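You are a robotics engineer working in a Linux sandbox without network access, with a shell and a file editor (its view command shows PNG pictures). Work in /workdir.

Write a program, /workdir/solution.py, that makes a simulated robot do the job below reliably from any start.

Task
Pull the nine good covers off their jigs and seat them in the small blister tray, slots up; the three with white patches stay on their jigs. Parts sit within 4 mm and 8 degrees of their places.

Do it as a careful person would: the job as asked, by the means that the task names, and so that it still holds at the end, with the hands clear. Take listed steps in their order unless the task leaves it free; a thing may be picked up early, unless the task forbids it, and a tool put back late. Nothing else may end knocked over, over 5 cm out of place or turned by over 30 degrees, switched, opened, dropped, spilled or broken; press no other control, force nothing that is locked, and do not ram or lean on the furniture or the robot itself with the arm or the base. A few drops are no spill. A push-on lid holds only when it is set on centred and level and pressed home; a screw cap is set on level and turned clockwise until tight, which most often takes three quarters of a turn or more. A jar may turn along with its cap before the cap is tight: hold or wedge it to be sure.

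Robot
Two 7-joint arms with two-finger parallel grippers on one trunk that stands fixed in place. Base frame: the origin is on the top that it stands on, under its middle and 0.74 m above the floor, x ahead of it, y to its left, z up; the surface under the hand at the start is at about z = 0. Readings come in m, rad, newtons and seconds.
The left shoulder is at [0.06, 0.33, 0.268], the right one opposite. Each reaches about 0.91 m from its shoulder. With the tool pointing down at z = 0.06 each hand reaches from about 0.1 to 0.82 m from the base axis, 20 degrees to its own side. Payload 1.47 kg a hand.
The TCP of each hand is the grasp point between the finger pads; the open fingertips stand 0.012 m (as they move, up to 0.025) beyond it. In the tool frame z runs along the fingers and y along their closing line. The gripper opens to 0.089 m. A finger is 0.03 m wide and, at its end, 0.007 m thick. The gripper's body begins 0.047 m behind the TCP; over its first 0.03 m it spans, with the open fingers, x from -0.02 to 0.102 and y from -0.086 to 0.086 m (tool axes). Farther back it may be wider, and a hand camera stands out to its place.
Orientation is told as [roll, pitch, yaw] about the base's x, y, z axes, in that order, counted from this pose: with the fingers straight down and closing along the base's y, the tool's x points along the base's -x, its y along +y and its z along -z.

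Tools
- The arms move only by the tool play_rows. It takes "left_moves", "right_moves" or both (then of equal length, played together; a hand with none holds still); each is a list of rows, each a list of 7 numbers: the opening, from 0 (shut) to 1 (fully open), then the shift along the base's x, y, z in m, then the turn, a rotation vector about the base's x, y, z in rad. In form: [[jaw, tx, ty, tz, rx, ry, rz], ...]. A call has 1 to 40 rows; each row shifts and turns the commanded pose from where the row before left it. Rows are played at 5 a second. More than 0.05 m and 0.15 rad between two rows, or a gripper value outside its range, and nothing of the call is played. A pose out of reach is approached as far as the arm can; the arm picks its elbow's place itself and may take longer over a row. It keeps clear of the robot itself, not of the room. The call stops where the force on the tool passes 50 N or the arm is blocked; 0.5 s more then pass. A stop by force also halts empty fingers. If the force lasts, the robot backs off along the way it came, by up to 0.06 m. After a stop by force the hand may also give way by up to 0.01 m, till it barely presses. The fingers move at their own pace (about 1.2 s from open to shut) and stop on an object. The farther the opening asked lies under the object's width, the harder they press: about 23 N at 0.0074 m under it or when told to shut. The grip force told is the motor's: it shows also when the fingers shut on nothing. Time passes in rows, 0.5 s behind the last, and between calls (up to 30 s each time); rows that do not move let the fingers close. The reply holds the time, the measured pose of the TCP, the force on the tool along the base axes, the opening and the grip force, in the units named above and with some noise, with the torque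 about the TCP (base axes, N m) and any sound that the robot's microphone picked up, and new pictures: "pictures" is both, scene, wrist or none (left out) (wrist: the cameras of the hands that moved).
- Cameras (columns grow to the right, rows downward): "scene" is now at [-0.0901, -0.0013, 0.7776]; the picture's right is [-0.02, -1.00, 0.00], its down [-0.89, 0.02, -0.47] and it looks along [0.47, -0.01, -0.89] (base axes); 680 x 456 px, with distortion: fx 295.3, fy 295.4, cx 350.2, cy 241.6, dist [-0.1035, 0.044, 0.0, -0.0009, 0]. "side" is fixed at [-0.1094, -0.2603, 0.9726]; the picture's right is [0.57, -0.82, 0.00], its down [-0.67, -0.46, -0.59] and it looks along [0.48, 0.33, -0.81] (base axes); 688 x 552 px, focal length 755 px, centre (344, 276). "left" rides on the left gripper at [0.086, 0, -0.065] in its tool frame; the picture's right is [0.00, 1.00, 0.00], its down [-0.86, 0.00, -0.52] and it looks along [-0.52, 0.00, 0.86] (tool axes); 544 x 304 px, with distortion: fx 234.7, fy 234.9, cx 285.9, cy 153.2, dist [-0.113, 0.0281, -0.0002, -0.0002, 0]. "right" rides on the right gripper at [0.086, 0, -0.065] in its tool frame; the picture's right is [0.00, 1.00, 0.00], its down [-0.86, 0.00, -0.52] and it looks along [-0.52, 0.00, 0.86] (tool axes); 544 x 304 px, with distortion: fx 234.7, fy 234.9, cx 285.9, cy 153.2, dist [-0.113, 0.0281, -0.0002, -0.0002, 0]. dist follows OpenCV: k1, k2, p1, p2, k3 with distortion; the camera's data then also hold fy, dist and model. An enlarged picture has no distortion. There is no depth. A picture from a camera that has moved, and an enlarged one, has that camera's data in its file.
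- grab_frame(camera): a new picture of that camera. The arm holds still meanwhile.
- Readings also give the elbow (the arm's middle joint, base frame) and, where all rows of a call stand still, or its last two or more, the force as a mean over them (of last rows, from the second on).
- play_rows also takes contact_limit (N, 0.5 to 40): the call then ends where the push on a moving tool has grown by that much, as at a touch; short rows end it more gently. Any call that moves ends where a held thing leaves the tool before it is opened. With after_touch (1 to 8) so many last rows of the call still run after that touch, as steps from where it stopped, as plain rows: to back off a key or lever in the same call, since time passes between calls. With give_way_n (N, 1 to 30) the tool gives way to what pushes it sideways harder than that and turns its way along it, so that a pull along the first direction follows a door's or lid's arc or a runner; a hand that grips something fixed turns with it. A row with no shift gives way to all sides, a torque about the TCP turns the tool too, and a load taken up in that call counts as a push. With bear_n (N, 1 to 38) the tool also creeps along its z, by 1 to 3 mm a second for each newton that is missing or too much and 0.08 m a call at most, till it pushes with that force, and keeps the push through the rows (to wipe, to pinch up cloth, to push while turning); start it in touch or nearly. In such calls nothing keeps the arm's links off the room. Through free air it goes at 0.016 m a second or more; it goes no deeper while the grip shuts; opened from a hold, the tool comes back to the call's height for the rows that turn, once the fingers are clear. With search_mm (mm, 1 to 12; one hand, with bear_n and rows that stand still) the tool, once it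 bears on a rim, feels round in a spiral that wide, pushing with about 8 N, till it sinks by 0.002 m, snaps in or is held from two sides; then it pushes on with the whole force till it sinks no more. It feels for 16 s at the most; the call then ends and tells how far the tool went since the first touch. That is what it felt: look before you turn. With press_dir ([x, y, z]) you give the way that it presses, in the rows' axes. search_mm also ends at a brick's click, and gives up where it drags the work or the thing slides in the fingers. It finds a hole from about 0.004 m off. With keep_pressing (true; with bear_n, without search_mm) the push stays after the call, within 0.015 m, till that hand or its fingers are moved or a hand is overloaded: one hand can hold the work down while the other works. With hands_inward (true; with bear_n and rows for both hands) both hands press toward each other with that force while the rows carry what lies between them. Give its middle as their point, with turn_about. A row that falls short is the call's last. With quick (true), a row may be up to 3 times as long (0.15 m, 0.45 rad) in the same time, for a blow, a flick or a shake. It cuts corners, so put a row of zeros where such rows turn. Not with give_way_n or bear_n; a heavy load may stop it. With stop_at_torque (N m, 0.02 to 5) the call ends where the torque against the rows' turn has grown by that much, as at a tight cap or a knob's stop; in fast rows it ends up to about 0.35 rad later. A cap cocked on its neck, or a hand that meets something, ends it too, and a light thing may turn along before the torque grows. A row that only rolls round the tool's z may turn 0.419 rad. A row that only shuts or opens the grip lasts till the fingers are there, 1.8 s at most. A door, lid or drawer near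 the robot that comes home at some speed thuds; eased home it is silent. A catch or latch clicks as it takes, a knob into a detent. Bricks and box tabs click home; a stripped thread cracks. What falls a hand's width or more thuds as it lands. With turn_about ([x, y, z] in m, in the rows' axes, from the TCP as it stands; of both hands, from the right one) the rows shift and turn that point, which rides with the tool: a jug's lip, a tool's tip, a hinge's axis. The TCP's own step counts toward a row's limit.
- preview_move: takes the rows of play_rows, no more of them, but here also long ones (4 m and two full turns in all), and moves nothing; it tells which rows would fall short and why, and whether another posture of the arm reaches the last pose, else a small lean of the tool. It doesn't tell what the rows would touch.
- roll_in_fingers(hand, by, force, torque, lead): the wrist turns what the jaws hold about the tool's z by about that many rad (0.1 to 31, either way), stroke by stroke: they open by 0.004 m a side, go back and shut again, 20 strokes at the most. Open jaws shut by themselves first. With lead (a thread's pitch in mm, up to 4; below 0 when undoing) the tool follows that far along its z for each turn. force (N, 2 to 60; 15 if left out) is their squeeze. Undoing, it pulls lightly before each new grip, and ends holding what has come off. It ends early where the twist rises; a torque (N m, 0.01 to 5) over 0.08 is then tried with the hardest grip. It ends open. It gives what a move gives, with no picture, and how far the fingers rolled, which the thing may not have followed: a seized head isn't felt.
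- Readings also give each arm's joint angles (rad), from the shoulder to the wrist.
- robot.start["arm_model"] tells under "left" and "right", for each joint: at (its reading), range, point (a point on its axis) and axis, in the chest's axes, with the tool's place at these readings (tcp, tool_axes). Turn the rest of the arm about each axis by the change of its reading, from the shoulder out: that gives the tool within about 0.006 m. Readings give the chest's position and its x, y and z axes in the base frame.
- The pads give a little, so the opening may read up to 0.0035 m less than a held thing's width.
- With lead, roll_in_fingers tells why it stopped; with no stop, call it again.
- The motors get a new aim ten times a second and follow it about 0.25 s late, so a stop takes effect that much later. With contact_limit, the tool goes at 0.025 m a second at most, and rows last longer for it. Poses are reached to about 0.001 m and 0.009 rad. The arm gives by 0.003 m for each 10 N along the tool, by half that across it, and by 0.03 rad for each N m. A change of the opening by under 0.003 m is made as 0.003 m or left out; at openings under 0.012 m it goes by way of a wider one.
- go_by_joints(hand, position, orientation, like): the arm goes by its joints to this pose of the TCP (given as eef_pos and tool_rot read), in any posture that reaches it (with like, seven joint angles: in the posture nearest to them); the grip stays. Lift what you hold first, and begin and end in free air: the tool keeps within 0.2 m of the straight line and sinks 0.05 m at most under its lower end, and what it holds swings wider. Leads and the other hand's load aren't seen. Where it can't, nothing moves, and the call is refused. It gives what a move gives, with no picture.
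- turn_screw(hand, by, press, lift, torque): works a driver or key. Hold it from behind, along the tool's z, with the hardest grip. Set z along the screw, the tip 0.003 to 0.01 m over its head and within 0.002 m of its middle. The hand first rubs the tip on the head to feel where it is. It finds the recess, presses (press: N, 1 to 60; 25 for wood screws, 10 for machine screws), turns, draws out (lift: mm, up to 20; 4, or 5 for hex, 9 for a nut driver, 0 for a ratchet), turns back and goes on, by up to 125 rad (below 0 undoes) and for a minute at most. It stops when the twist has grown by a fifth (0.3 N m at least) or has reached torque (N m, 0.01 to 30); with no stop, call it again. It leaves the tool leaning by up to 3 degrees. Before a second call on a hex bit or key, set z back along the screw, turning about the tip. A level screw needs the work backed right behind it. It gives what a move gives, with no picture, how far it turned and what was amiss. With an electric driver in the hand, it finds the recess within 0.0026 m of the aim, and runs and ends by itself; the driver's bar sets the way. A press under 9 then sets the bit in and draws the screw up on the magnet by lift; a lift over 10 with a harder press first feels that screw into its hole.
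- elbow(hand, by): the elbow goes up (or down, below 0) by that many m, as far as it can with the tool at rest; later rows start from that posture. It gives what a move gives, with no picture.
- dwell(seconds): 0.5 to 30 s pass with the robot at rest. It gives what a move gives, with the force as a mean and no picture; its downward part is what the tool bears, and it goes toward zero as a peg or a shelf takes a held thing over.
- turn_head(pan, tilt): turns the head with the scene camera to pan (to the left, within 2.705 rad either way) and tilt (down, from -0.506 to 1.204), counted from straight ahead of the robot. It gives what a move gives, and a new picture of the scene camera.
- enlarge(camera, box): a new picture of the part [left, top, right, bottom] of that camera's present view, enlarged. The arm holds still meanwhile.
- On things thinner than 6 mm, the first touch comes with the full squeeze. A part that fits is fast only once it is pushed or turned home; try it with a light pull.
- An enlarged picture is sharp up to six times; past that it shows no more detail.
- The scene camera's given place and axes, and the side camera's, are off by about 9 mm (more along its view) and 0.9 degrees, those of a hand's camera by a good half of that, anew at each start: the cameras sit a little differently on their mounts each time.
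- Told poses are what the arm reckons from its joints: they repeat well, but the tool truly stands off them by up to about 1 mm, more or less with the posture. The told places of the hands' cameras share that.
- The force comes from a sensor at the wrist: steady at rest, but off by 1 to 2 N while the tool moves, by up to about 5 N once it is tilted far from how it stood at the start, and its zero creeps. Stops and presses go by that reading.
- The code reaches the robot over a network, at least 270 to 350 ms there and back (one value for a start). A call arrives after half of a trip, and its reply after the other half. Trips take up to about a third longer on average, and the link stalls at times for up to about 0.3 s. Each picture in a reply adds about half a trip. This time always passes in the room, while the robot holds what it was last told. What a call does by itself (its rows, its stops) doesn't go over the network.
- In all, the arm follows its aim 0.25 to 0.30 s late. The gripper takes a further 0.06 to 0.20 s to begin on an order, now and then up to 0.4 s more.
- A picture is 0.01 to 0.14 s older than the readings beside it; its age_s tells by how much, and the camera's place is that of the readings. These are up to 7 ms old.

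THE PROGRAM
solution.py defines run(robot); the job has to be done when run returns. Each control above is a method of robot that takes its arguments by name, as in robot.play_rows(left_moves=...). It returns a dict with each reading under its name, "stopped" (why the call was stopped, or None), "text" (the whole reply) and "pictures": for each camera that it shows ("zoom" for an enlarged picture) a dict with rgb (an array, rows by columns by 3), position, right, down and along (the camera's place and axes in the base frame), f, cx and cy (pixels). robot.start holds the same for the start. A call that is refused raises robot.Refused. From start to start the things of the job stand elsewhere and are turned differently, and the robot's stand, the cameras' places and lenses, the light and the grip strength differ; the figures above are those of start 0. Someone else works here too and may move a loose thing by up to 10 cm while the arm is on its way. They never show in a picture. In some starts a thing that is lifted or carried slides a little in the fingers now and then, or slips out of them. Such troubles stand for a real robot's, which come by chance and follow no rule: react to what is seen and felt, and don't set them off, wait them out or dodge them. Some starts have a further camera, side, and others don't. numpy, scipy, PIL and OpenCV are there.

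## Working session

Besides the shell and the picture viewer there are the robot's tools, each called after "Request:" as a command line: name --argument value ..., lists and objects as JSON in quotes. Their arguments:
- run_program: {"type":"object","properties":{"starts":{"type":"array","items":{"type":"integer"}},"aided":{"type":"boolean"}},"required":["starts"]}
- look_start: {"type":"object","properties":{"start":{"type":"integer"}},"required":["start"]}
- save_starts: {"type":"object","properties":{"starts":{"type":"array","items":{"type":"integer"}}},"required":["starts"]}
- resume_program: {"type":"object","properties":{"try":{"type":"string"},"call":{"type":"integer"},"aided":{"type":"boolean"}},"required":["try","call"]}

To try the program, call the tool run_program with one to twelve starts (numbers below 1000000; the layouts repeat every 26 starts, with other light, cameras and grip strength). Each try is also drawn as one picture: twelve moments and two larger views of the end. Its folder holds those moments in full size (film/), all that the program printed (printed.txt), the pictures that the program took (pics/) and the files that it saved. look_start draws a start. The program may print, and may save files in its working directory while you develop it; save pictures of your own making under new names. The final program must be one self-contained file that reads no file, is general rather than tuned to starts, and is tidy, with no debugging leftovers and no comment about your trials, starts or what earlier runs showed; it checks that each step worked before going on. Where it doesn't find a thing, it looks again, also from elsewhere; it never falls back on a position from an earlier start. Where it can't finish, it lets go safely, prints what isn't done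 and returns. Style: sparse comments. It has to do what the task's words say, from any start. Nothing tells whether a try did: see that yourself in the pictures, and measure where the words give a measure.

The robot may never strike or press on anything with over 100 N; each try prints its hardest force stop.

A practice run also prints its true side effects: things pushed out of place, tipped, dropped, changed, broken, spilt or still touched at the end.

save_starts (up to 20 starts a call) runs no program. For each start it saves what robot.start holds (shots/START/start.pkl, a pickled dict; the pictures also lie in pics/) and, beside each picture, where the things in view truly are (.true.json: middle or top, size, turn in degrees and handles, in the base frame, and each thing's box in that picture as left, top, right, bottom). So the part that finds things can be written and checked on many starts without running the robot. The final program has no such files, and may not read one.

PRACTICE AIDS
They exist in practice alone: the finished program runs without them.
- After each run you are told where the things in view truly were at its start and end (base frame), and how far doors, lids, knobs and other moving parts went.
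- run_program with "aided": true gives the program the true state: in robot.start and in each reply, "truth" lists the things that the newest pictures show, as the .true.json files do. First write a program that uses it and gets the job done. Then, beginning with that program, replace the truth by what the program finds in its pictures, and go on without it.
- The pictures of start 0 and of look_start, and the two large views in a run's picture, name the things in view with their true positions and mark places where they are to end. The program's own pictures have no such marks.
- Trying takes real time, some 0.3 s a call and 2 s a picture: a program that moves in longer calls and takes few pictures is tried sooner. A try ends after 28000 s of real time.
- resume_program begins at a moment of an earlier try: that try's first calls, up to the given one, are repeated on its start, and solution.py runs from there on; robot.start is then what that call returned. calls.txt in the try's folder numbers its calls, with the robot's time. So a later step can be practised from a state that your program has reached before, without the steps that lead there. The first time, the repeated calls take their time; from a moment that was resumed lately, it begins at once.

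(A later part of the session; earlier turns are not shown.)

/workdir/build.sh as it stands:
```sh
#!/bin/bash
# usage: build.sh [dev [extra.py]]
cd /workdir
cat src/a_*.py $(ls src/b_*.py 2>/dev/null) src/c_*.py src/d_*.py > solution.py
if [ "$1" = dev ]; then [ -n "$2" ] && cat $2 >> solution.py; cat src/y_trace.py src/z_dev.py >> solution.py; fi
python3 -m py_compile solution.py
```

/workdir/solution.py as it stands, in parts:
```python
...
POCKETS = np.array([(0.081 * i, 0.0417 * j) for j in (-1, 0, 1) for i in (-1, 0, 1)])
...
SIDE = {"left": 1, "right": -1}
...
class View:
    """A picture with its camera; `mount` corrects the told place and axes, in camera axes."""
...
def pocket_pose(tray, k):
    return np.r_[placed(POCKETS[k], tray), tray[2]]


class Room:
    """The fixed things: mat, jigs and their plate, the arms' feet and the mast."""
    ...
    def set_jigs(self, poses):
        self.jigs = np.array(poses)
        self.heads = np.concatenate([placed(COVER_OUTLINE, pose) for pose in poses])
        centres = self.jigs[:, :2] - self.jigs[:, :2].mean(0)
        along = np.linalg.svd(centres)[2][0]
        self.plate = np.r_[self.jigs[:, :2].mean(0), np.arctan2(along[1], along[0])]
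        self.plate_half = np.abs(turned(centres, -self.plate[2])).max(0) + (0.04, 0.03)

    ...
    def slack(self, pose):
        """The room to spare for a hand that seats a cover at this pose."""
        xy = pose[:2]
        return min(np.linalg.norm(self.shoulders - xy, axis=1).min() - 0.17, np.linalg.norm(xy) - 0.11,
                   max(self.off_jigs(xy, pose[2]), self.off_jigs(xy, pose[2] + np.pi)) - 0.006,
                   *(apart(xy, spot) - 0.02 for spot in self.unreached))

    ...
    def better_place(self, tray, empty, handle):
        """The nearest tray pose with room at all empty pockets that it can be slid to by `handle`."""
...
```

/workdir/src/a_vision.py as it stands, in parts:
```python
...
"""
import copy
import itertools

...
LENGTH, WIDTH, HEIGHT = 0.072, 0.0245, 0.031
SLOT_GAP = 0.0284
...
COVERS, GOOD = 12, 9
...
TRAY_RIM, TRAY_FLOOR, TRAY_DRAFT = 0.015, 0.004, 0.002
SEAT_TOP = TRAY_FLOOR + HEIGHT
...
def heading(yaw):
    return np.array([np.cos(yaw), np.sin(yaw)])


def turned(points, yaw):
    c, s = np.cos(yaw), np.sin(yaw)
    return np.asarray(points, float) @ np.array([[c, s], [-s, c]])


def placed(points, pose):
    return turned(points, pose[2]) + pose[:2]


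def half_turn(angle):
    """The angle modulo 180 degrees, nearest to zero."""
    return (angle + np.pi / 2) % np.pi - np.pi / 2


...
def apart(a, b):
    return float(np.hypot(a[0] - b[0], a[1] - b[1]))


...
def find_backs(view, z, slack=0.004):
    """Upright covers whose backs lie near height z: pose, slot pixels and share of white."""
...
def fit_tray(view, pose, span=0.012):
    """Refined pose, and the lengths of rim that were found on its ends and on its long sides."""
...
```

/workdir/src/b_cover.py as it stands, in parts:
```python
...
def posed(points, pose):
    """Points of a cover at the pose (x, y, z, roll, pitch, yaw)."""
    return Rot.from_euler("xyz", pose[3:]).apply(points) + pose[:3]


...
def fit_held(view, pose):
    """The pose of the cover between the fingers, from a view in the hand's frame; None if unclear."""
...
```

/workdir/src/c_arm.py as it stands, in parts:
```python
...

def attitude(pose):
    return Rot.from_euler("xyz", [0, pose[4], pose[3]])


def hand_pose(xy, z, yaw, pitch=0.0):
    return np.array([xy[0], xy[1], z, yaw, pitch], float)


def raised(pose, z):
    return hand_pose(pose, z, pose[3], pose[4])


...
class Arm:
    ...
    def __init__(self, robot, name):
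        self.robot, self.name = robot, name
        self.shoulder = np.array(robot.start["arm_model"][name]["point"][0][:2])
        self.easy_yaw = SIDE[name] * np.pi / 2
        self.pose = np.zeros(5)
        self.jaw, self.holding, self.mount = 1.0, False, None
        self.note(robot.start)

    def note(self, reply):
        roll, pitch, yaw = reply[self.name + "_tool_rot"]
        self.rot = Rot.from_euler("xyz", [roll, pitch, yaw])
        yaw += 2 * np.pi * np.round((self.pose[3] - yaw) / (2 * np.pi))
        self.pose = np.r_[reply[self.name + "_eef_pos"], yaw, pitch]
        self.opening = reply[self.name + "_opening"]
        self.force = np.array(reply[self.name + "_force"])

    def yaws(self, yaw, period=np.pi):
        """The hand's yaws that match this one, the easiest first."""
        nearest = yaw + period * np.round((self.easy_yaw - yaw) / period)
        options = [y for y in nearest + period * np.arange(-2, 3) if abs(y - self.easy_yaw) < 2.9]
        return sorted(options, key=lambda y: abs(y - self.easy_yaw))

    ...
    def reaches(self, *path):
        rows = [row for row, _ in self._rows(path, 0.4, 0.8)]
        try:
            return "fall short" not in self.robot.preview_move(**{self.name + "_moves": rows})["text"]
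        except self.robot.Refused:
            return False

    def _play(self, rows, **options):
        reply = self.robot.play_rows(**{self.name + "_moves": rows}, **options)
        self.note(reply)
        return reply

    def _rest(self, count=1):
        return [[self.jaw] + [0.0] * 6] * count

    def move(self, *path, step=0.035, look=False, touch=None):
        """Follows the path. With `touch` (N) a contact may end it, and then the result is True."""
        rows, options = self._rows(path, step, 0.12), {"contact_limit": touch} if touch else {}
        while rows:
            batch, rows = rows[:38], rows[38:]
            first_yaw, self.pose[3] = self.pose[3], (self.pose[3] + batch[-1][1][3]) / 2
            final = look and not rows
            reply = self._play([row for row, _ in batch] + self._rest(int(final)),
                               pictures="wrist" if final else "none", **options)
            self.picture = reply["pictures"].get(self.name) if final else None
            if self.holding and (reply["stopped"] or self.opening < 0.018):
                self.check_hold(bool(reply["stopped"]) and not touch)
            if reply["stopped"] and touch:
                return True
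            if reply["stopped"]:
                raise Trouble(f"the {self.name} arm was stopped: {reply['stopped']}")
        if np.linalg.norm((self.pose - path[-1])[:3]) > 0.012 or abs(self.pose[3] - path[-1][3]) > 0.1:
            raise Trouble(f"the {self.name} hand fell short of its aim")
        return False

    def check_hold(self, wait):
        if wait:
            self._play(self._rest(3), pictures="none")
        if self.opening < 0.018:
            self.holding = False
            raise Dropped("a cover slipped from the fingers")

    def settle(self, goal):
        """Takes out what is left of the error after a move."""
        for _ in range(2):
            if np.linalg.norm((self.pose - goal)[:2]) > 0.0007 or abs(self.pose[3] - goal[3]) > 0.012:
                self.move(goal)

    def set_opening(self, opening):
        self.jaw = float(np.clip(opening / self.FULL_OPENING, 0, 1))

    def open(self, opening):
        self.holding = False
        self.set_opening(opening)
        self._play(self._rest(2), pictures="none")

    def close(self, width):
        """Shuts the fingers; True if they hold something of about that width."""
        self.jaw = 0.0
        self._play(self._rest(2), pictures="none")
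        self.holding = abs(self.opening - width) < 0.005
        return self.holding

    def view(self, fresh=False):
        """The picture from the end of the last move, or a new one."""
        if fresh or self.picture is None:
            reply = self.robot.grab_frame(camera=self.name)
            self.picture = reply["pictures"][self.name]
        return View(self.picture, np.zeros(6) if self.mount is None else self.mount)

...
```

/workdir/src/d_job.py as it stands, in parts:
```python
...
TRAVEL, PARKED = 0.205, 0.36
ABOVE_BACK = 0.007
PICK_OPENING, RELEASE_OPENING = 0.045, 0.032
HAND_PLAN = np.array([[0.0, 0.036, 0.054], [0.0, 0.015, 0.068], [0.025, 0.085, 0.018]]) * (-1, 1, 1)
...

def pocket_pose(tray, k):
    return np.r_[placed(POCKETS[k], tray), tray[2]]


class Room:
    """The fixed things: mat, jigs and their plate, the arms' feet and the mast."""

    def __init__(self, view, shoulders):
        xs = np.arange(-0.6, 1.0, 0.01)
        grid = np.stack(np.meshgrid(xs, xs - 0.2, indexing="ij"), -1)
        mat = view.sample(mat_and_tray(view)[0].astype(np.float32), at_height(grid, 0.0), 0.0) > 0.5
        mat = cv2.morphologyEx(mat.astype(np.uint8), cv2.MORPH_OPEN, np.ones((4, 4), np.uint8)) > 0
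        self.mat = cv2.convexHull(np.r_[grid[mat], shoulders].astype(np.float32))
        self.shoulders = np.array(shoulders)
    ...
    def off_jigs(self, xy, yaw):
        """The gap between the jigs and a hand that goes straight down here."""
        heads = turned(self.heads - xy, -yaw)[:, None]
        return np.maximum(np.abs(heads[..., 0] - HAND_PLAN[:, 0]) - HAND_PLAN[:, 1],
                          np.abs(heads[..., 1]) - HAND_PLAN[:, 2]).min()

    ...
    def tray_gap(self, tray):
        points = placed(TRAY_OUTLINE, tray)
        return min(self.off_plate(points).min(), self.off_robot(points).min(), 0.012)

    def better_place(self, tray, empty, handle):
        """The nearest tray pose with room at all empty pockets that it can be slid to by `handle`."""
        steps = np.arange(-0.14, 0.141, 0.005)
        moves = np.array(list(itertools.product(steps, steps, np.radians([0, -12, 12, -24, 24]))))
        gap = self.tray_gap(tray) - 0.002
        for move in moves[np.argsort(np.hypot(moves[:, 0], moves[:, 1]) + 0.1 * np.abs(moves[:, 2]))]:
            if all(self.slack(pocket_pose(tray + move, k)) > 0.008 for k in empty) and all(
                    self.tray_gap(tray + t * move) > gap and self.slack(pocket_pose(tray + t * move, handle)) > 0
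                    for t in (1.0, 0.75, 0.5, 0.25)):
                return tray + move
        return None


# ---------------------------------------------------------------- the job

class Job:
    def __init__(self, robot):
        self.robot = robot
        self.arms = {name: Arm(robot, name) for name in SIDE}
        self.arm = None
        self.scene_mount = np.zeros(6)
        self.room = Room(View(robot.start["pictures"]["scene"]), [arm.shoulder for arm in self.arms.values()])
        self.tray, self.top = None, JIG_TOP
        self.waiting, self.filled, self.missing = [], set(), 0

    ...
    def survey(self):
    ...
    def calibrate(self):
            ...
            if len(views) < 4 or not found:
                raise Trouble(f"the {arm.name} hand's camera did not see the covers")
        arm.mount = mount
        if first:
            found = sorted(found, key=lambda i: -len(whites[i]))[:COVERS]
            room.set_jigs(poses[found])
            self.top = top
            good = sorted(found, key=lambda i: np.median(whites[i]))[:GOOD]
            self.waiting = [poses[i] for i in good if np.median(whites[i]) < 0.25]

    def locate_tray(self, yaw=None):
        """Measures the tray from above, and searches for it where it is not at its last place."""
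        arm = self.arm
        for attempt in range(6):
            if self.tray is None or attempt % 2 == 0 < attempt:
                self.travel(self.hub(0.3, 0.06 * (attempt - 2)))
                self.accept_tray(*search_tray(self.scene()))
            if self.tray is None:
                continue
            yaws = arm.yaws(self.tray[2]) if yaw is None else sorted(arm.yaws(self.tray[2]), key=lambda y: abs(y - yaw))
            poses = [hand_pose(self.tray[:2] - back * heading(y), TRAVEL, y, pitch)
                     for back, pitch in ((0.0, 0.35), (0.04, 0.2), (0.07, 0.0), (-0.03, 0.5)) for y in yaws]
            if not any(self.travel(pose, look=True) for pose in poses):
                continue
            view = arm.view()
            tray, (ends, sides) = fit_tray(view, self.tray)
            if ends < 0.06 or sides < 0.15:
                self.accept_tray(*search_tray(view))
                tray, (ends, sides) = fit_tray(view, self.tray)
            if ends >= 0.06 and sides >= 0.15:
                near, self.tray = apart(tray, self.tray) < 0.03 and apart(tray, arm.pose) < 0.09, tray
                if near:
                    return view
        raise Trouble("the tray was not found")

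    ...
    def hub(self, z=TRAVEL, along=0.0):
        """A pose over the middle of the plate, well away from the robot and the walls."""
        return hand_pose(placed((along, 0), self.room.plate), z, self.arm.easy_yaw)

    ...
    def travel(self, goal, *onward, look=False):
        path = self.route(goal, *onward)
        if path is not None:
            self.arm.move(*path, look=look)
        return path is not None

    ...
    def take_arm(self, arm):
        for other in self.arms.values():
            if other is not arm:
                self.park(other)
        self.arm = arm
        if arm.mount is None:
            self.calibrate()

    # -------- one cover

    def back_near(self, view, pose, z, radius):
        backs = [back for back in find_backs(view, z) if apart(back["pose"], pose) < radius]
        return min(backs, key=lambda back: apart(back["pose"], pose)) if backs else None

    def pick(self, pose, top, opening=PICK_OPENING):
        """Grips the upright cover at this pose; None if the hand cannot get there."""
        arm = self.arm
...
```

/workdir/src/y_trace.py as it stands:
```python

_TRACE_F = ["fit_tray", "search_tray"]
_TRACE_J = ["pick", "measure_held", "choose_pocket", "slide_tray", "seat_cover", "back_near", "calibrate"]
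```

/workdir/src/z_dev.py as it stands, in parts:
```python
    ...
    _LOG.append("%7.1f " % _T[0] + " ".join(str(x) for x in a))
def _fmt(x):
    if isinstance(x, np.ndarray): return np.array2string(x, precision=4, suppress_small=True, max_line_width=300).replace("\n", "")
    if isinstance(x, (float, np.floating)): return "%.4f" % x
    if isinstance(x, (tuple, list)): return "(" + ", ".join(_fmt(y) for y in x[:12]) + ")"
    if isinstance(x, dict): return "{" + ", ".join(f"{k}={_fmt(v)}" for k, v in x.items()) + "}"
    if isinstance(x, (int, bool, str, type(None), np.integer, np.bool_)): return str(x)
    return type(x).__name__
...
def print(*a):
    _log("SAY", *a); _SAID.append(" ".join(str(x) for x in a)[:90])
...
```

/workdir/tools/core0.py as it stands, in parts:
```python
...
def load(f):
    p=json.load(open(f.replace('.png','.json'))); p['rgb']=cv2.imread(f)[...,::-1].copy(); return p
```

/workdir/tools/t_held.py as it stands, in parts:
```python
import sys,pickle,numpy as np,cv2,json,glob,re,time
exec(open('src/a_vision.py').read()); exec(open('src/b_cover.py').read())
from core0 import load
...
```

View /workdir/pics/m_fit.png

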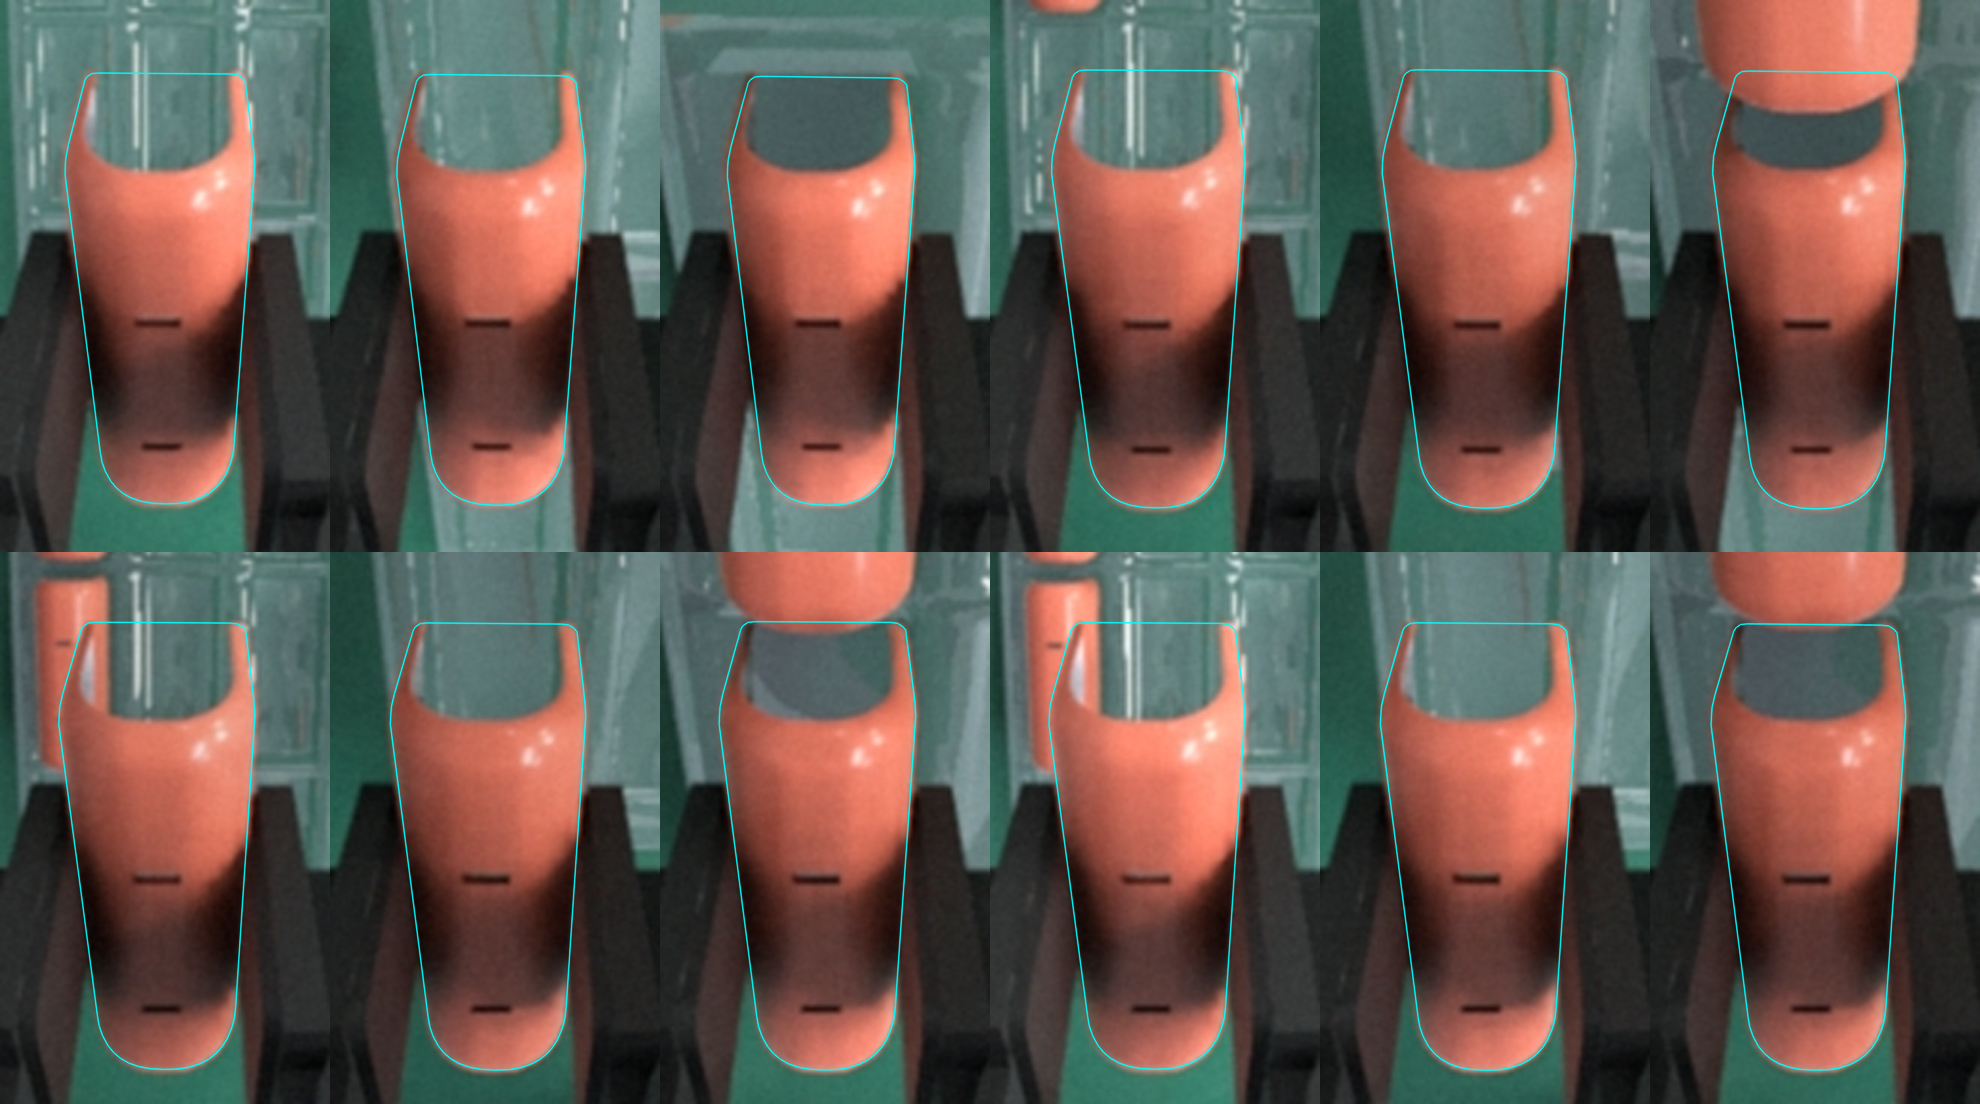

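```bash
cd /workdir && python3 - <<'E'
import re,json,glob,numpy as np,pickle
from scipy.spatial.transform import Rotation as Rot
np.set_printoptions(precision=2,suppress=True,linewidth=200)
T=np.arctan2(.52,.86)
AX=np.array([[0,1,0],[np.cos(T),0,np.sin(T)],[np.sin(T),0,-np.cos(T)]]).T
def off(pos,rot,p):
    R=Rot.from_euler('xyz',rot)
    d=np.array(p['position'])-pos-R.apply([-.086,0,.065])
    A=Rot.from_matrix(np.array([p['right'],p['down'],p['along']]).T)
    return d*1000,(A*(R*Rot.from_matrix(AX)).inv()).as_rotvec()*1000
L=[l for l in open('runs/007_start0/log.txt') if 'PIC' in l]
J=[json.load(open(f)) for f in sorted(glob.glob('runs/007_start0/pics/*left.json'))]
for l in L[:16]:
    pos,rot=[np.array(eval(x)) for x in re.findall(r'\[[^\]]*\]',l)[:2]]
    R=Rot.from_euler('xyz',rot); c=pos+R.apply([-.086,0,.065])
    p=min(J,key=lambda p:np.linalg.norm(c-p['position']))
    print(pos,rot,*off(pos,rot,p))
for s in range(0,26,3):
    st=pickle.load(open(f'shots/{s}/start.pkl','rb'))
    print(s,*[x for h in('left','right') for x in off(np.array(st[h+'_eef_pos']),st[h+'_tool_rot'],st['pictures'][h])])
E
```

```text
[0.42 0.19 0.28] [-0.    0.4   0.17] [-1.55 -0.52  0.04] [-1.08  0.5   1.88]
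[ 0.42 -0.04  0.28] [0.   0.4  0.17] [-1.46 -0.45 -0.01] [-0.63 -0.13  0.92]
[ 0.41 -0.01  0.28] [-0.    0.45  1.57] [-1.05 -1.23  0.37] [-0.51  0.89  0.17]
[0.41 0.15 0.28] [ 0.01 -0.    1.58] [-1.2  -0.84 -0.31] [-0.93 -0.98  1.6 ]
[0.44 0.06 0.28] [ 0.   -0.    2.87] [-1.02 -0.39  0.07] [-0.97  0.17  0.84]
[ 0.4  -0.13  0.28] [-0.    0.2   0.17] [-1.69 -0.43 -0.02] [-1.28  0.24  1.53]
[0.4  0.07 0.28] [-0.    0.2   0.17] [-1.37 -0.76 -0.02] [-0.39  0.42  2.94]
[0.19 0.05 0.2 ] [0.   0.35 1.74] [-0.21  0.01  0.33] [-4.3  -4.72 16.84]
[0.38 0.09 0.19] [-0.    0.01  1.67] [-1.05 -0.82 -0.03] [-0.96 -0.77  1.54]
[0.19 0.05 0.2 ] [0.01 0.35 1.76] [-1.08 -0.88  0.08] [-1.03 -0.78  1.46]
[ 0.24 -0.02  0.08] [-0.   -0.    1.75] [-1.12 -0.65 -0.16] [-2.35 -0.81  1.91]
[ 0.24 -0.02  0.09] [0.   0.   1.75] [-1.   -0.86  0.3 ] [-1.09  0.46  1.64]
[0.38 0.01 0.19] [-0.    0.    2.11] [-1.29 -0.62  0.1 ] [-1.4  -1.07  0.97]
[0.19 0.05 0.2 ] [-0.    0.35  1.76] [-0.2  -0.14  0.59] [-4.92  8.99 -0.34]
[0.23 0.06 0.09] [0.   0.   1.75] [-0.84 -0.66  0.  ] [-1.71  0.56  1.6 ]
[0.23 0.06 0.09] [0.   0.   1.76] [-1.33 -0.83 -0.3 ] [-0.41 -0.48  1.42]
0 [-1.6  -0.44  0.2 ] [-1.11 -0.    0.95] [-0.9   0.47 -1.3 ] [-1.3  1.3  1.3]
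3 [-0.37  0.99  0.07] [2.12 0.89 0.3 ] [ 0.5  0.4 -1.3] [1.42 0.27 0.51]
6 [-1.2 -0.7 -0.3] [-0.3   0.27 -0.25] [-0.87  0.3  -0.93] [0.42 1.55 0.61]
9 [-1.7   0.23 -0.1 ] [-0.17 -0.53 -0.72] [-0.5  0.6 -0.8] [-1.    0.5  -0.44]
12 [-0.87  1.09  0.07] [-0.04  1.33  1.67] [ 0.3  0.3 -1. ] [-0.23  0.63  1.65]
15 [0.9  1.37 0.1 ] [ 0.1  -0.45 -1.59] [ 0.53 -0.29 -1.43] [-0.09 -0.2  -0.1 ]
18 [-0.4  1.2  0.1] [ 0.84  1.75 -0.84] [ 0.87  0.1  -1.17] [ 2.15  1.53 -0.09]
21 [-0.97  0.63  0.57] [-0.    0.84 -1.33] [-0.36  1.   -1.14] [-0.48 -0.95 -0.99]
24 [-1.1 -1.  -0.1] [-0.96 -0.22  0.98] [ 2.8  0.1 -7.4] [ 0.03 -0.17  0.83]
```

```bash
cd /workdir && ./build.sh && cat > tools/t_room.py <<'E'
import sys,pickle,json,glob,time
exec(open('solution.py').read())
np.set_printoptions(precision=3,suppress=True,linewidth=200)
def truth(s):
    T={}
    for f in glob.glob(f'shots/{s}/**/*.true.json',recursive=True):
        j=json.load(open(f)); j=j if isinstance(j,list) else j.get('things',j)
        for t in j: T[(t['name'],tuple(t['centre']))]=t
    return list(T.values())
if __name__=='__main__':
  for s in range(26):
    st=pickle.load(open(f'shots/{s}/start.pkl','rb')); T=truth(s)
    room=Room(View(st['pictures']['scene']),[np.array(st['arm_model'][h]['point'][0][:2]) for h in SIDE])
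    room.set_jigs([[*t['centre'][:2],np.radians(t['yaw'])] for t in T if 'cover' in t['name']])
    tr=[t for t in T if 'tray' in t['name']][0]; tray=np.r_[tr['centre'][:2],np.radians(tr['yaw'])]
    sl=np.array([room.slack(pocket_pose(tray,k)) for k in range(9)])
    out=''
    if sl.min()<=0:
        us=sorted([k for k in range(9) if sl[k]>0],key=lambda k:np.linalg.norm(POCKETS[k])); t=time.time()
        g=room.better_place(tray,[j for j in range(9) if j!=us[0]],us[0]); out=(us[0],None if g is None else g-tray,round(time.time()-t,1))
    print(s,len(room.jigs),tray,(sl*1000).round().astype(int),out, sorted({t['name'] for t in T if 'cover' not in t['name'] and 'tray' not in t['name']}))
E
python3 tools/t_room.py; grep fit_tray runs/007_start0/log.txt | head -8 | cut -c1-170
```

```text
0 11 [ 0.187  0.054 -1.396] [46 43 53 56 83 76 67 42 42]  ['trial jig']
1 11 [ 0.216  0.071 -1.257] [45 76 75 54 56 42 42 31  0]  ['trial jig']
2 10 [ 0.265 -0.026  1.641] [  4  -6 -11  30  22  16  56  57  57] (4, array([-0.025,  0.   ,  0.   ]), 0.0) ['trial jig']
3 10 [0.23  0.117 1.065] [39 21 -4 74 46 38 58 65 41] (4, array([-0.01,  0.01,  0.  ]), 0.0) ['trial jig']
4 10 [ 0.23  -0.115 -1.623] [81 82 14 44 54 43 20 16 11]  ['trial jig']
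5 10 [ 0.192 -0.047 -2.164] [56 49 34 30 81 63 18 68 58]  ['trial jig']
6 11 [ 0.192 -0.12  -1.885] [ 53  67  -9  11  39   1 -17   3  20] (4, array([-0.035,  0.03 ,  0.   ]), 0.1) ['trial jig']
7 10 [ 0.216  0.059 -1.518] [52 73 70 70 59 59 28 18 21]  ['trial jig']
8 11 [ 0.19   0.006 -1.78 ] [60 40 37 18 40 50 -7 -2 27] (4, array([-0.02,  0.  ,  0.  ]), 0.0) ['trial jig']
9 10 [ 0.24   0.023 -1.518] [79 79 79 48 37 47 14 -4 19] (4, array([-0.015,  0.   ,  0.   ]), 0.0) ['trial jig']
10 11 [0.224 0.107 2.129] [-4 20 35  9 50 26 35 79 26] (4, array([-0.02,  0.  ,  0.  ]), 0.0) ['trial jig']
11 11 [ 0.196 -0.072 -1.414] [ 32  64  32  46  36  22   4   5 -14] (4, array([-0.02 ,  0.   , -0.209]), 0.1) ['trial jig']
12 11 [ 0.262  0.073 -1.606] [ 58  58  58  16  18  20 -20  -9  -6] (4, array([-0.035,  0.   ,  0.   ]), 0.1) ['trial jig']
13 10 [ 0.164 -0.005 -1.326] [12 14 61 52 54 92 74 74 53]  ['trial jig']
14 10 [ 0.215  0.042 -1.92 ] [61 75 39 34 58 75  7 16 57]  ['trial jig']
15 11 [ 0.268  0.001 -1.693] [ 46  46  69  12  13  34 -20 -14  -7] (4, array([-0.04,  0.  ,  0.  ]), 0.1) ['trial jig']
16 11 [ 0.203  0.002 -2.042] [66 57 29 42 59 70  3 39 68]  ['trial jig']
17 11 [ 0.212 -0.094  0.838] [26 42  1 31 58 25 44 82 39]  ['trial jig']
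18 11 [ 0.199 -0.045  1.536] [ 9 -3 -3 33 29 29 56 53 54] (4, array([-0.025,  0.   ,  0.   ]), 0.0) ['trial jig']
19 10 [ 0.178 -0.131 -1.449] [ 28  39 -27  62  43   4  21  16   5] (4, array([-0.005,  0.06 ,  0.   ]), 0.1) ['trial jig']
20 10 [ 0.206  0.123 -2.548] [32 42 51 18 66 49 -6 47 58] (4, array([-0.015, -0.005,  0.   ]), 0.0) ['trial jig']
21 11 [ 0.198  0.177 -2.95 ] [ 30   2 -33  14  36   8   3  73  50] (4, array([ 0.   , -0.045,  0.   ]), 0.1) ['trial jig']
22 11 [ 0.232  0.068 -1.396] [53 78 74 62 37 37 20 15 -2] (4, array([-0.01, -0.01,  0.  ]), 0.0) ['trial jig']
23 11 [ 0.237 -0.147  1.571] [-17  -8 -38  11  16 -10  -1  43  32] (4, array([-0.06,  0.06,  0.  ]), 0.2) ['trial jig']
24 11 [0.228 0.004 1.501] [27  9 15 67 47 47 85 77 84]  ['trial jig']
25 10 [ 0.192  0.171 -1.833] [-37   4  54   3  37  29  44  46   0] (4, array([ 0.01 , -0.01 , -0.419]), 0.1) ['trial jig']
   40.5 fit_tray(View, [0.1848 0.0516 1.7453]) -> ([0.1859 0.0522 1.7532], [0.238 0.486])
   54.6 fit_tray(View, [0.1859 0.0522 1.7532]) -> ([0.186  0.0524 1.7548], [0.119 0.383])
   58.3 fit_tray(View, [0.186  0.0524 1.7548], 0.0040) -> ([0.1865 0.0524 1.7516], [0.116 0.272])
   82.7 fit_tray(View, [0.186  0.0524 1.7548]) -> ([0.1854 0.0526 1.7532], [0.119 0.377])
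   86.3 fit_tray(View, [0.1854 0.0526 1.7532], 0.0040) -> ([0.1857 0.0529 1.7501], [0.023 0.306])
  113.8 fit_tray(View, [0.1854 0.0526 1.7532]) -> ([0.1851 0.0525 1.7532], [0.119 0.384])
  117.6 fit_tray(View, [0.1851 0.0525 1.7532], 0.0040) -> ([0.185  0.0528 1.7516], [0.066 0.224])
  126.7 fit_tray(View, [0.1851 0.0525 1.7532]) -> ([0.1851 0.0521 1.7532], [0.119 0.381])
```

```bash
cd /workdir && python3 - <<'E'
s=open('src/c_arm.py').read()
s=s.replace('''        self.jaw, self.holding, self.mount = 1.0, False, None
        self.note(robot.start)
''','''        self.jaw, self.holding, self.mount, self.picture = 1.0, False, None, None
        self.note(robot.start)
        told = View(robot.start["pictures"][name])
        self.camera = self.rot.inv().apply(np.r_[[told.at - self.pose[:3]], told.axes.T])
''')
s=s.replace("first_yaw, self.pose[3] = self.pose[3], (self.pose[3] + batch[-1][1][3]) / 2","self.pose[3] = (self.pose[3] + batch[-1][1][3]) / 2")
s=s.replace('''        self.note(reply)
        return reply

    def _rest''','''        self.note(reply)
        self.picture = reply["pictures"].get(self.name)
        return reply

    def _rest''')
s=s.replace('''            self.picture = reply["pictures"].get(self.name) if final else None
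''','')
i=s.index("    def view(self")
s=s[:i]+'''    def view(self, own=False):
        """What the hand's camera sees now, in the base frame or in the hand's own."""
        if self.picture is None:
            self.picture = self.robot.grab_frame(camera=self.name)["pictures"][self.name]
        at, right, down, along = self.camera if own else self.rot.apply(self.camera)
        picture = dict(self.picture, position=at if own else at + self.pose[:3], right=right, down=down, along=along)
        return View(picture, np.zeros(6) if self.mount is None else self.mount)
'''
s=s.replace('''        for _ in range(2):
            if np.linalg.norm((self.pose - goal)[:2]) > 0.0007 or abs(self.pose[3] - goal[3]) > 0.012:
                self.move(goal)''','''        for _ in range(2):
            if apart(self.pose, goal) > 0.001 or abs(self.pose[3] - goal[3]) > 0.015:
                self.move((self.pose + 3 * goal) / 4)''')
s=s.replace("        self.force = np.array(reply[self.name + \"_force\"])\n","")
open('src/c_arm.py','w').write(s)
s=open('src/a_vision.py').read().replace("import copy\n","")
open('src/a_vision.py','w').write(s)

s=open('src/d_job.py').read()
s=s.replace("ABOVE_BACK = 0.007\nPICK_OPENING, RELEASE_OPENING = 0.045, 0.032","ABOVE_BACK = 0.005\nPICK_OPENING, POCKET_OPENING = 0.045, 0.033")
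s=s.replace("+ 0.1 * np.abs(moves[:, 2]))]","+ 0.25 * np.abs(moves[:, 2]))]")
s=s.replace("self.waiting, self.filled, self.missing = [], set(), 0","self.waiting, self.loose, self.filled = [], [], set()\n        self.held, self.misses, self.slid = np.zeros(6), 0, np.zeros(3)")
s=s.replace('''    def locate_tray(self, yaw=None):''','''    def locate_tray(self):''')
s=s.replace('''            yaws = arm.yaws(self.tray[2]) if yaw is None else sorted(arm.yaws(self.tray[2]), key=lambda y: abs(y - yaw))
''','''            yaws = arm.yaws(self.tray[2])
''')
i=s.index("    # -------- one cover")
s=s[:i]+'''    # -------- taking a cover

    def pick(self, pose, top, opening=PICK_OPENING, above=ABOVE_BACK):
        """Grips the upright cover at this pose; None if the hand cannot get there."""
        arm = self.arm
        arm.set_opening(opening)
        for yaw in arm.yaws(pose[2]):
            grip = hand_pose(pose, top + above, yaw)
            if (top > 0.1 or self.room.off_jigs(pose[:2], yaw) > 0.004) and self.travel(
                    raised(grip, grip[2] + 0.045), grip, look=True):
                break
        else:
            return None
        back = back_near(arm.view(), pose, top, 0.015)
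        if back is None:
            return False
        grip = hand_pose(back["pose"], grip[2], yaw + half_turn(back["pose"][2] - yaw))
        arm.move(raised(grip, grip[2] + 0.022))
        arm.settle(raised(grip, grip[2] + 0.022))
        if not (arm.touch_down(grip, 0.005, 4) and arm.close(WIDTH)):
            arm.open(opening)
            arm.move(raised(arm.pose, grip[2] + 0.045), step=0.012)
            return False
        self.held, self.misses = np.array([0, 0, top - arm.pose[2], 0, 0, 0]), 0
        return True

    def pull_cover(self):
        arm = self.arm
        for cover in sorted(self.waiting, key=lambda cover: (cover["tries"], apart(cover["pose"], self.tray))):
            gripped = self.pick(cover["pose"], self.top)
            if gripped is None:
                continue
            cover["tries"] += 1
            if gripped:
                try:
                    arm.move(raised(arm.pose, arm.pose[2] + 0.034), step=0.006)
                except Dropped:
                    self.room.note_drop()
                    arm.open(PICK_OPENING)
                    arm.move(raised(arm.pose, self.top + 0.05), step=0.012, look=True)
            if arm.holding or cover["tries"] > 3 or back_near(arm.view(), cover["pose"], self.top, 0.015) is None:
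                self.waiting = [other for other in self.waiting if other is not cover]
                self.loose += [] if arm.holding else [cover["pose"][:2]]
            return
        self.change_arm()

    def change_arm(self):
        self.take_arm(next(other for other in self.arms.values() if other is not self.arm))
        self.room.unreached.clear()

    # -------- seating it

    def measure_held(self):
        pose = fit_held(self.arm.view(own=True), self.held * (1, 0, 1, 0, 1, 0))
        if pose is not None:
            self.held = pose
        return pose is not None

    def holding_at(self, pose, top, yaw):
        """The hand pose, near this yaw, that has the held cover level at this pose."""
        hand = hand_pose(pose, top, yaw + half_turn(pose[2] - self.held[5] - yaw), -self.held[4])
        hand[:3] -= attitude(hand).apply(self.held[:3])
        return hand

    def empty_pockets(self):
        return [k for k in range(len(POCKETS)) if k not in self.filled]

    def has_room(self, k):
        return self.room.slack(pocket_pose(self.tray, k)) > 0

    def choose_pocket(self):
        """An empty pocket and the hand pose for it; the middle one first if the tray has to be slid."""
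        empty = self.empty_pockets()
        usable = [k for k in empty if self.has_room(k)]
        if len(usable) < len(empty):
            usable.sort(key=lambda k: np.linalg.norm(POCKETS[k]))
        skip = self.misses // 3 % max(len(usable), 1)
        for k in usable[skip:] + usable[:skip]:
            for yaw in self.arm.yaws(self.tray[2]):
                seat = self.holding_at(pocket_pose(self.tray, k), SEAT_TOP, yaw)
                if self.room.off_jigs(seat[:2], seat[3]) > 0.005 and self.travel(
                        raised(seat, seat[2] + HEIGHT + 0.018), seat, look=True):
                    return k, seat
            self.room.unreached.append(pocket_pose(self.tray, k))
        return None, None

    def confirm_tray(self):
        """Checks, and refines, the tray's pose from close above it."""
        tray, (ends, sides) = fit_tray(self.arm.view(), self.tray, 0.004)
        shift = turned(tray[:2] - self.tray[:2], -tray[2]) * (ends > 0.05, 1)
        if sides < 0.08 or np.abs(shift).max() > 0.003 or abs(tray[2] - self.tray[2]) > 0.025:
            return False
        self.tray = np.r_[placed(shift, self.tray), (tray[2] + self.tray[2]) / 2]
        return True

    def sits_in_pocket(self, k):
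        """Whether both ends of the held cover are down inside pocket k."""
        self.measure_held()
        feet = posed(np.array([(-0.031, 0, -HEIGHT), (0.031, 0, -HEIGHT)]), self.held)
        feet = self.arm.rot.apply(feet) + self.arm.pose[:3]
        return (TRAY_FLOOR - 0.003 < feet[:, 2].mean() and feet[:, 2].max() < TRAY_RIM - 0.005
                and apart(feet.mean(0), pocket_pose(self.tray, k)) < 0.004)

    def seat_cover(self):
        arm = self.arm
        k, seat = self.choose_pocket()
        if k is None:
            return self.set_aside()
        hover = arm.pose[2]
        self.measure_held()
        if not self.confirm_tray():
            self.misses += 1
            return self.locate_tray()
        seat = self.holding_at(pocket_pose(self.tray, k), SEAT_TOP, seat[3])
        seat[:2] += (0, 0.0015, -0.0015)[self.misses % 3] * heading(seat[3])
        entry = raised(seat, seat[2] + TRAY_RIM - TRAY_FLOOR + 0.006)
        arm.move(raised(seat, seat[2] + HEIGHT + 0.006), entry, step=0.012)
        arm.settle(entry)
        arm.touch_down(raised(seat, seat[2] - 0.004), 0.0015, 3, enough=0.008)
        if not self.sits_in_pocket(k):
            self.misses += 1
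            arm.move(raised(arm.pose, hover), step=0.012)
            return self.locate_tray()
        self.let_go(k)

    def let_go(self, k):
        """Leaves the cover in pocket k, and checks from above that it is seated."""
        arm = self.arm
        arm.open(POCKET_OPENING)
        arm.move(raised(arm.pose, arm.pose[2] + 0.02), step=0.007)
        arm.move(raised(arm.pose, arm.pose[2] + 0.03), look=True)
        self.filled.add(k)
        if not (self.confirm_tray() and is_seated(arm.view(), self.tray, k)):
            self.inspect()

    def inspect(self):
        """Looks over the tray; a cover that is not seated where it was left counts as loose."""
        view = self.locate_tray()
        for k in [k for k in self.filled if not is_seated(view, self.tray, k)]:
            pocket = pocket_pose(self.tray, k)
            for yaw, height in itertools.product(self.arm.yaws(pocket[2]), (0.09, TRAVEL)):
                if (height == TRAVEL or self.room.off_jigs(pocket[:2], yaw) > 0.005) and self.travel(
                        hand_pose(pocket, height, yaw), look=True) and is_seated(self.arm.view(), self.tray, k):
                    break
            else:
                self.filled.remove(k)
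                self.loose.append(pocket[:2])

    # -------- sliding the tray

    def slide_tray(self, plan):
        """Draws the tray by a seated cover to where `plan` says for that cover's pocket."""
        arm = self.arm
        for k in sorted(filter(self.has_room, self.filled), key=lambda k: np.linalg.norm(POCKETS[k])):
            start, goal = self.tray, plan(k)
            gripped = goal is not None and self.pick(pocket_pose(start, k), SEAT_TOP, POCKET_OPENING, 0.009)
            if not gripped:
                continue
            offset = arm.pose - hand_pose(pocket_pose(start, k), -0.001, start[2])
            path = [hand_pose(pocket_pose(tray, k), 0, tray[2]) + offset for tray in np.linspace(start, goal, 4)]
            if arm.reaches(*path):
                arm.move(*path, step=0.005, touch=8)
            self.tray = start + (goal - start) * apart(arm.pose, path[0]) / max(apart(path[-1], path[0]), 1e-3)
            arm.open(POCKET_OPENING)
            arm.move(raised(arm.pose, arm.pose[2] + 0.02), step=0.007)
            self.inspect()
            self.slid += self.tray - start
            return True
        return False

    def make_room(self):
        empty = self.empty_pockets()
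        return not all(map(self.has_room, empty)) and self.slide_tray(
            lambda k: self.room.better_place(self.tray, empty, k))

    def put_tray_back(self):
        goal = self.tray - self.slid
        return (np.hypot(*self.slid[:2]) > 0.035 or abs(self.slid[2]) > 0.3) and self.slide_tray(
            lambda k: goal if self.room.can_slide(self.tray, goal, k) else None)

    # -------- loose covers

    def set_aside(self):
        raise Unfinished("no pocket can be reached")

    def fetch_loose(self):
        print("LOOSE", self.loose.pop().round(3))
        self.travel(self.hub(0.33, -0.1))
        self.robot.enlarge(camera="scene", box=[220, 165, 440, 335])
        self.inspect()

    # -------- all of it

    def step(self):
        """Does the next thing that is due; False when nothing is left."""
        if self.arm.holding:
            self.seat_cover()
        elif self.loose:
            self.fetch_loose()
        elif self.waiting:
            if not self.make_room():
                self.pull_cover()
        elif not self.put_tray_back():
            self.inspect()
            return bool(self.loose)
        return True

    def work(self):
        self.survey()
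        self.locate_tray()
        for _ in range(40):
            try:
                if not self.step():
                    return
            except Dropped as trouble:
                print(trouble)
                self.loose.append(self.arm.pose[:2])
            except Trouble as trouble:
                print(trouble)

    def finish(self):
        self.travel(self.hub(0.3))


def run(robot):
    job = Job(robot)
    try:
        job.work()
    except (Trouble, Unfinished, robot.Refused) as trouble:
        print("Stopped:", trouble)
    job.finish()
    print(f"{len(job.filled)} of {GOOD} covers are seated")
'''
s=s.replace("                    self.room.note_drop()\n","")
s=s.replace('self.waiting = [poses[i] for i in good','self.waiting = [dict(pose=poses[i], tries=0) for i in good')
s=s.replace('''def pocket_pose(tray, k):
    return np.r_[placed(POCKETS[k], tray), tray[2]]
''','''def pocket_pose(tray, k):
    return np.r_[placed(POCKETS[k], tray), tray[2]]


def back_near(view, pose, z, radius):
    backs = [back for back in find_backs(view, z) if apart(back["pose"], pose) < radius]
    return min(backs, key=lambda back: apart(back["pose"], pose), default=None)


def is_seated(view, tray, k):
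    back = back_near(view, pocket_pose(tray, k), SEAT_TOP, 0.004)
    return back is not None and abs(back["gap"] - SLOT_GAP) < 0.001 and abs(half_turn(back["pose"][2] - tray[2])) < 0.12
''')
a=s.index("    def better_place"); b=s.index("# ---------------------------------------------------------------- the job")
s=s[:a]+'''    def can_slide(self, tray, goal, handle):
        return all(self.tray_gap(pose) > self.tray_gap(tray) - 0.002 and self.slack(pocket_pose(pose, handle)) > 0
                   for pose in np.linspace(goal, tray, 4, endpoint=False))

    def better_place(self, tray, empty, handle):
        """The nearest tray pose with room at all empty pockets that it can be slid to by `handle`."""
        steps = np.arange(-0.14, 0.141, 0.005)
        moves = np.array(list(itertools.product(steps, steps, np.radians([0, -12, 12, -24, 24]))))
        for goal in tray + moves[np.argsort(np.hypot(moves[:, 0], moves[:, 1]) + 0.25 * np.abs(moves[:, 2]))]:
            if all(self.slack(pocket_pose(goal, k)) > 0.009 for k in empty) and self.can_slide(tray, goal, handle):
                return goal
        return None


'''+s[b:]
open('src/d_job.py','w').write(s)

s=open('src/c_arm.py').read()
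s=s.replace('''def attitude(pose):''','''class Unfinished(Exception):
    """The job cannot be carried on."""


def attitude(pose):''')
s=s.replace('''    def check_hold(self, wait):''','''    def touch_down(self, goal, step, force, enough=0.002):
        """Goes gently to the goal, and once more if a touch ends that early; True if it got near enough."""
        for _ in range(2):
            if not self.move(goal, step=step, touch=force) or np.linalg.norm((self.pose - goal)[:3]) < enough:
                return True
        return False

    def check_hold(self, wait):''')
open('src/c_arm.py','w').write(s)
E
cat > src/y_trace.py <<'E'

_TRACE_F = ["fit_tray", "search_tray", "fit_held", "is_seated"]
_TRACE_J = ["pick", "choose_pocket", "slide_tray", "seat_cover", "sits_in_pocket", "calibrate", "inspect", "confirm_tray"]
E
./build.sh dev && sed -i 's/^def _fmt(x):/def _fmt(x):\n    if callable(x): return "f"/' src/z_dev.py && ./build.sh dev
```

```text
(no output)
```

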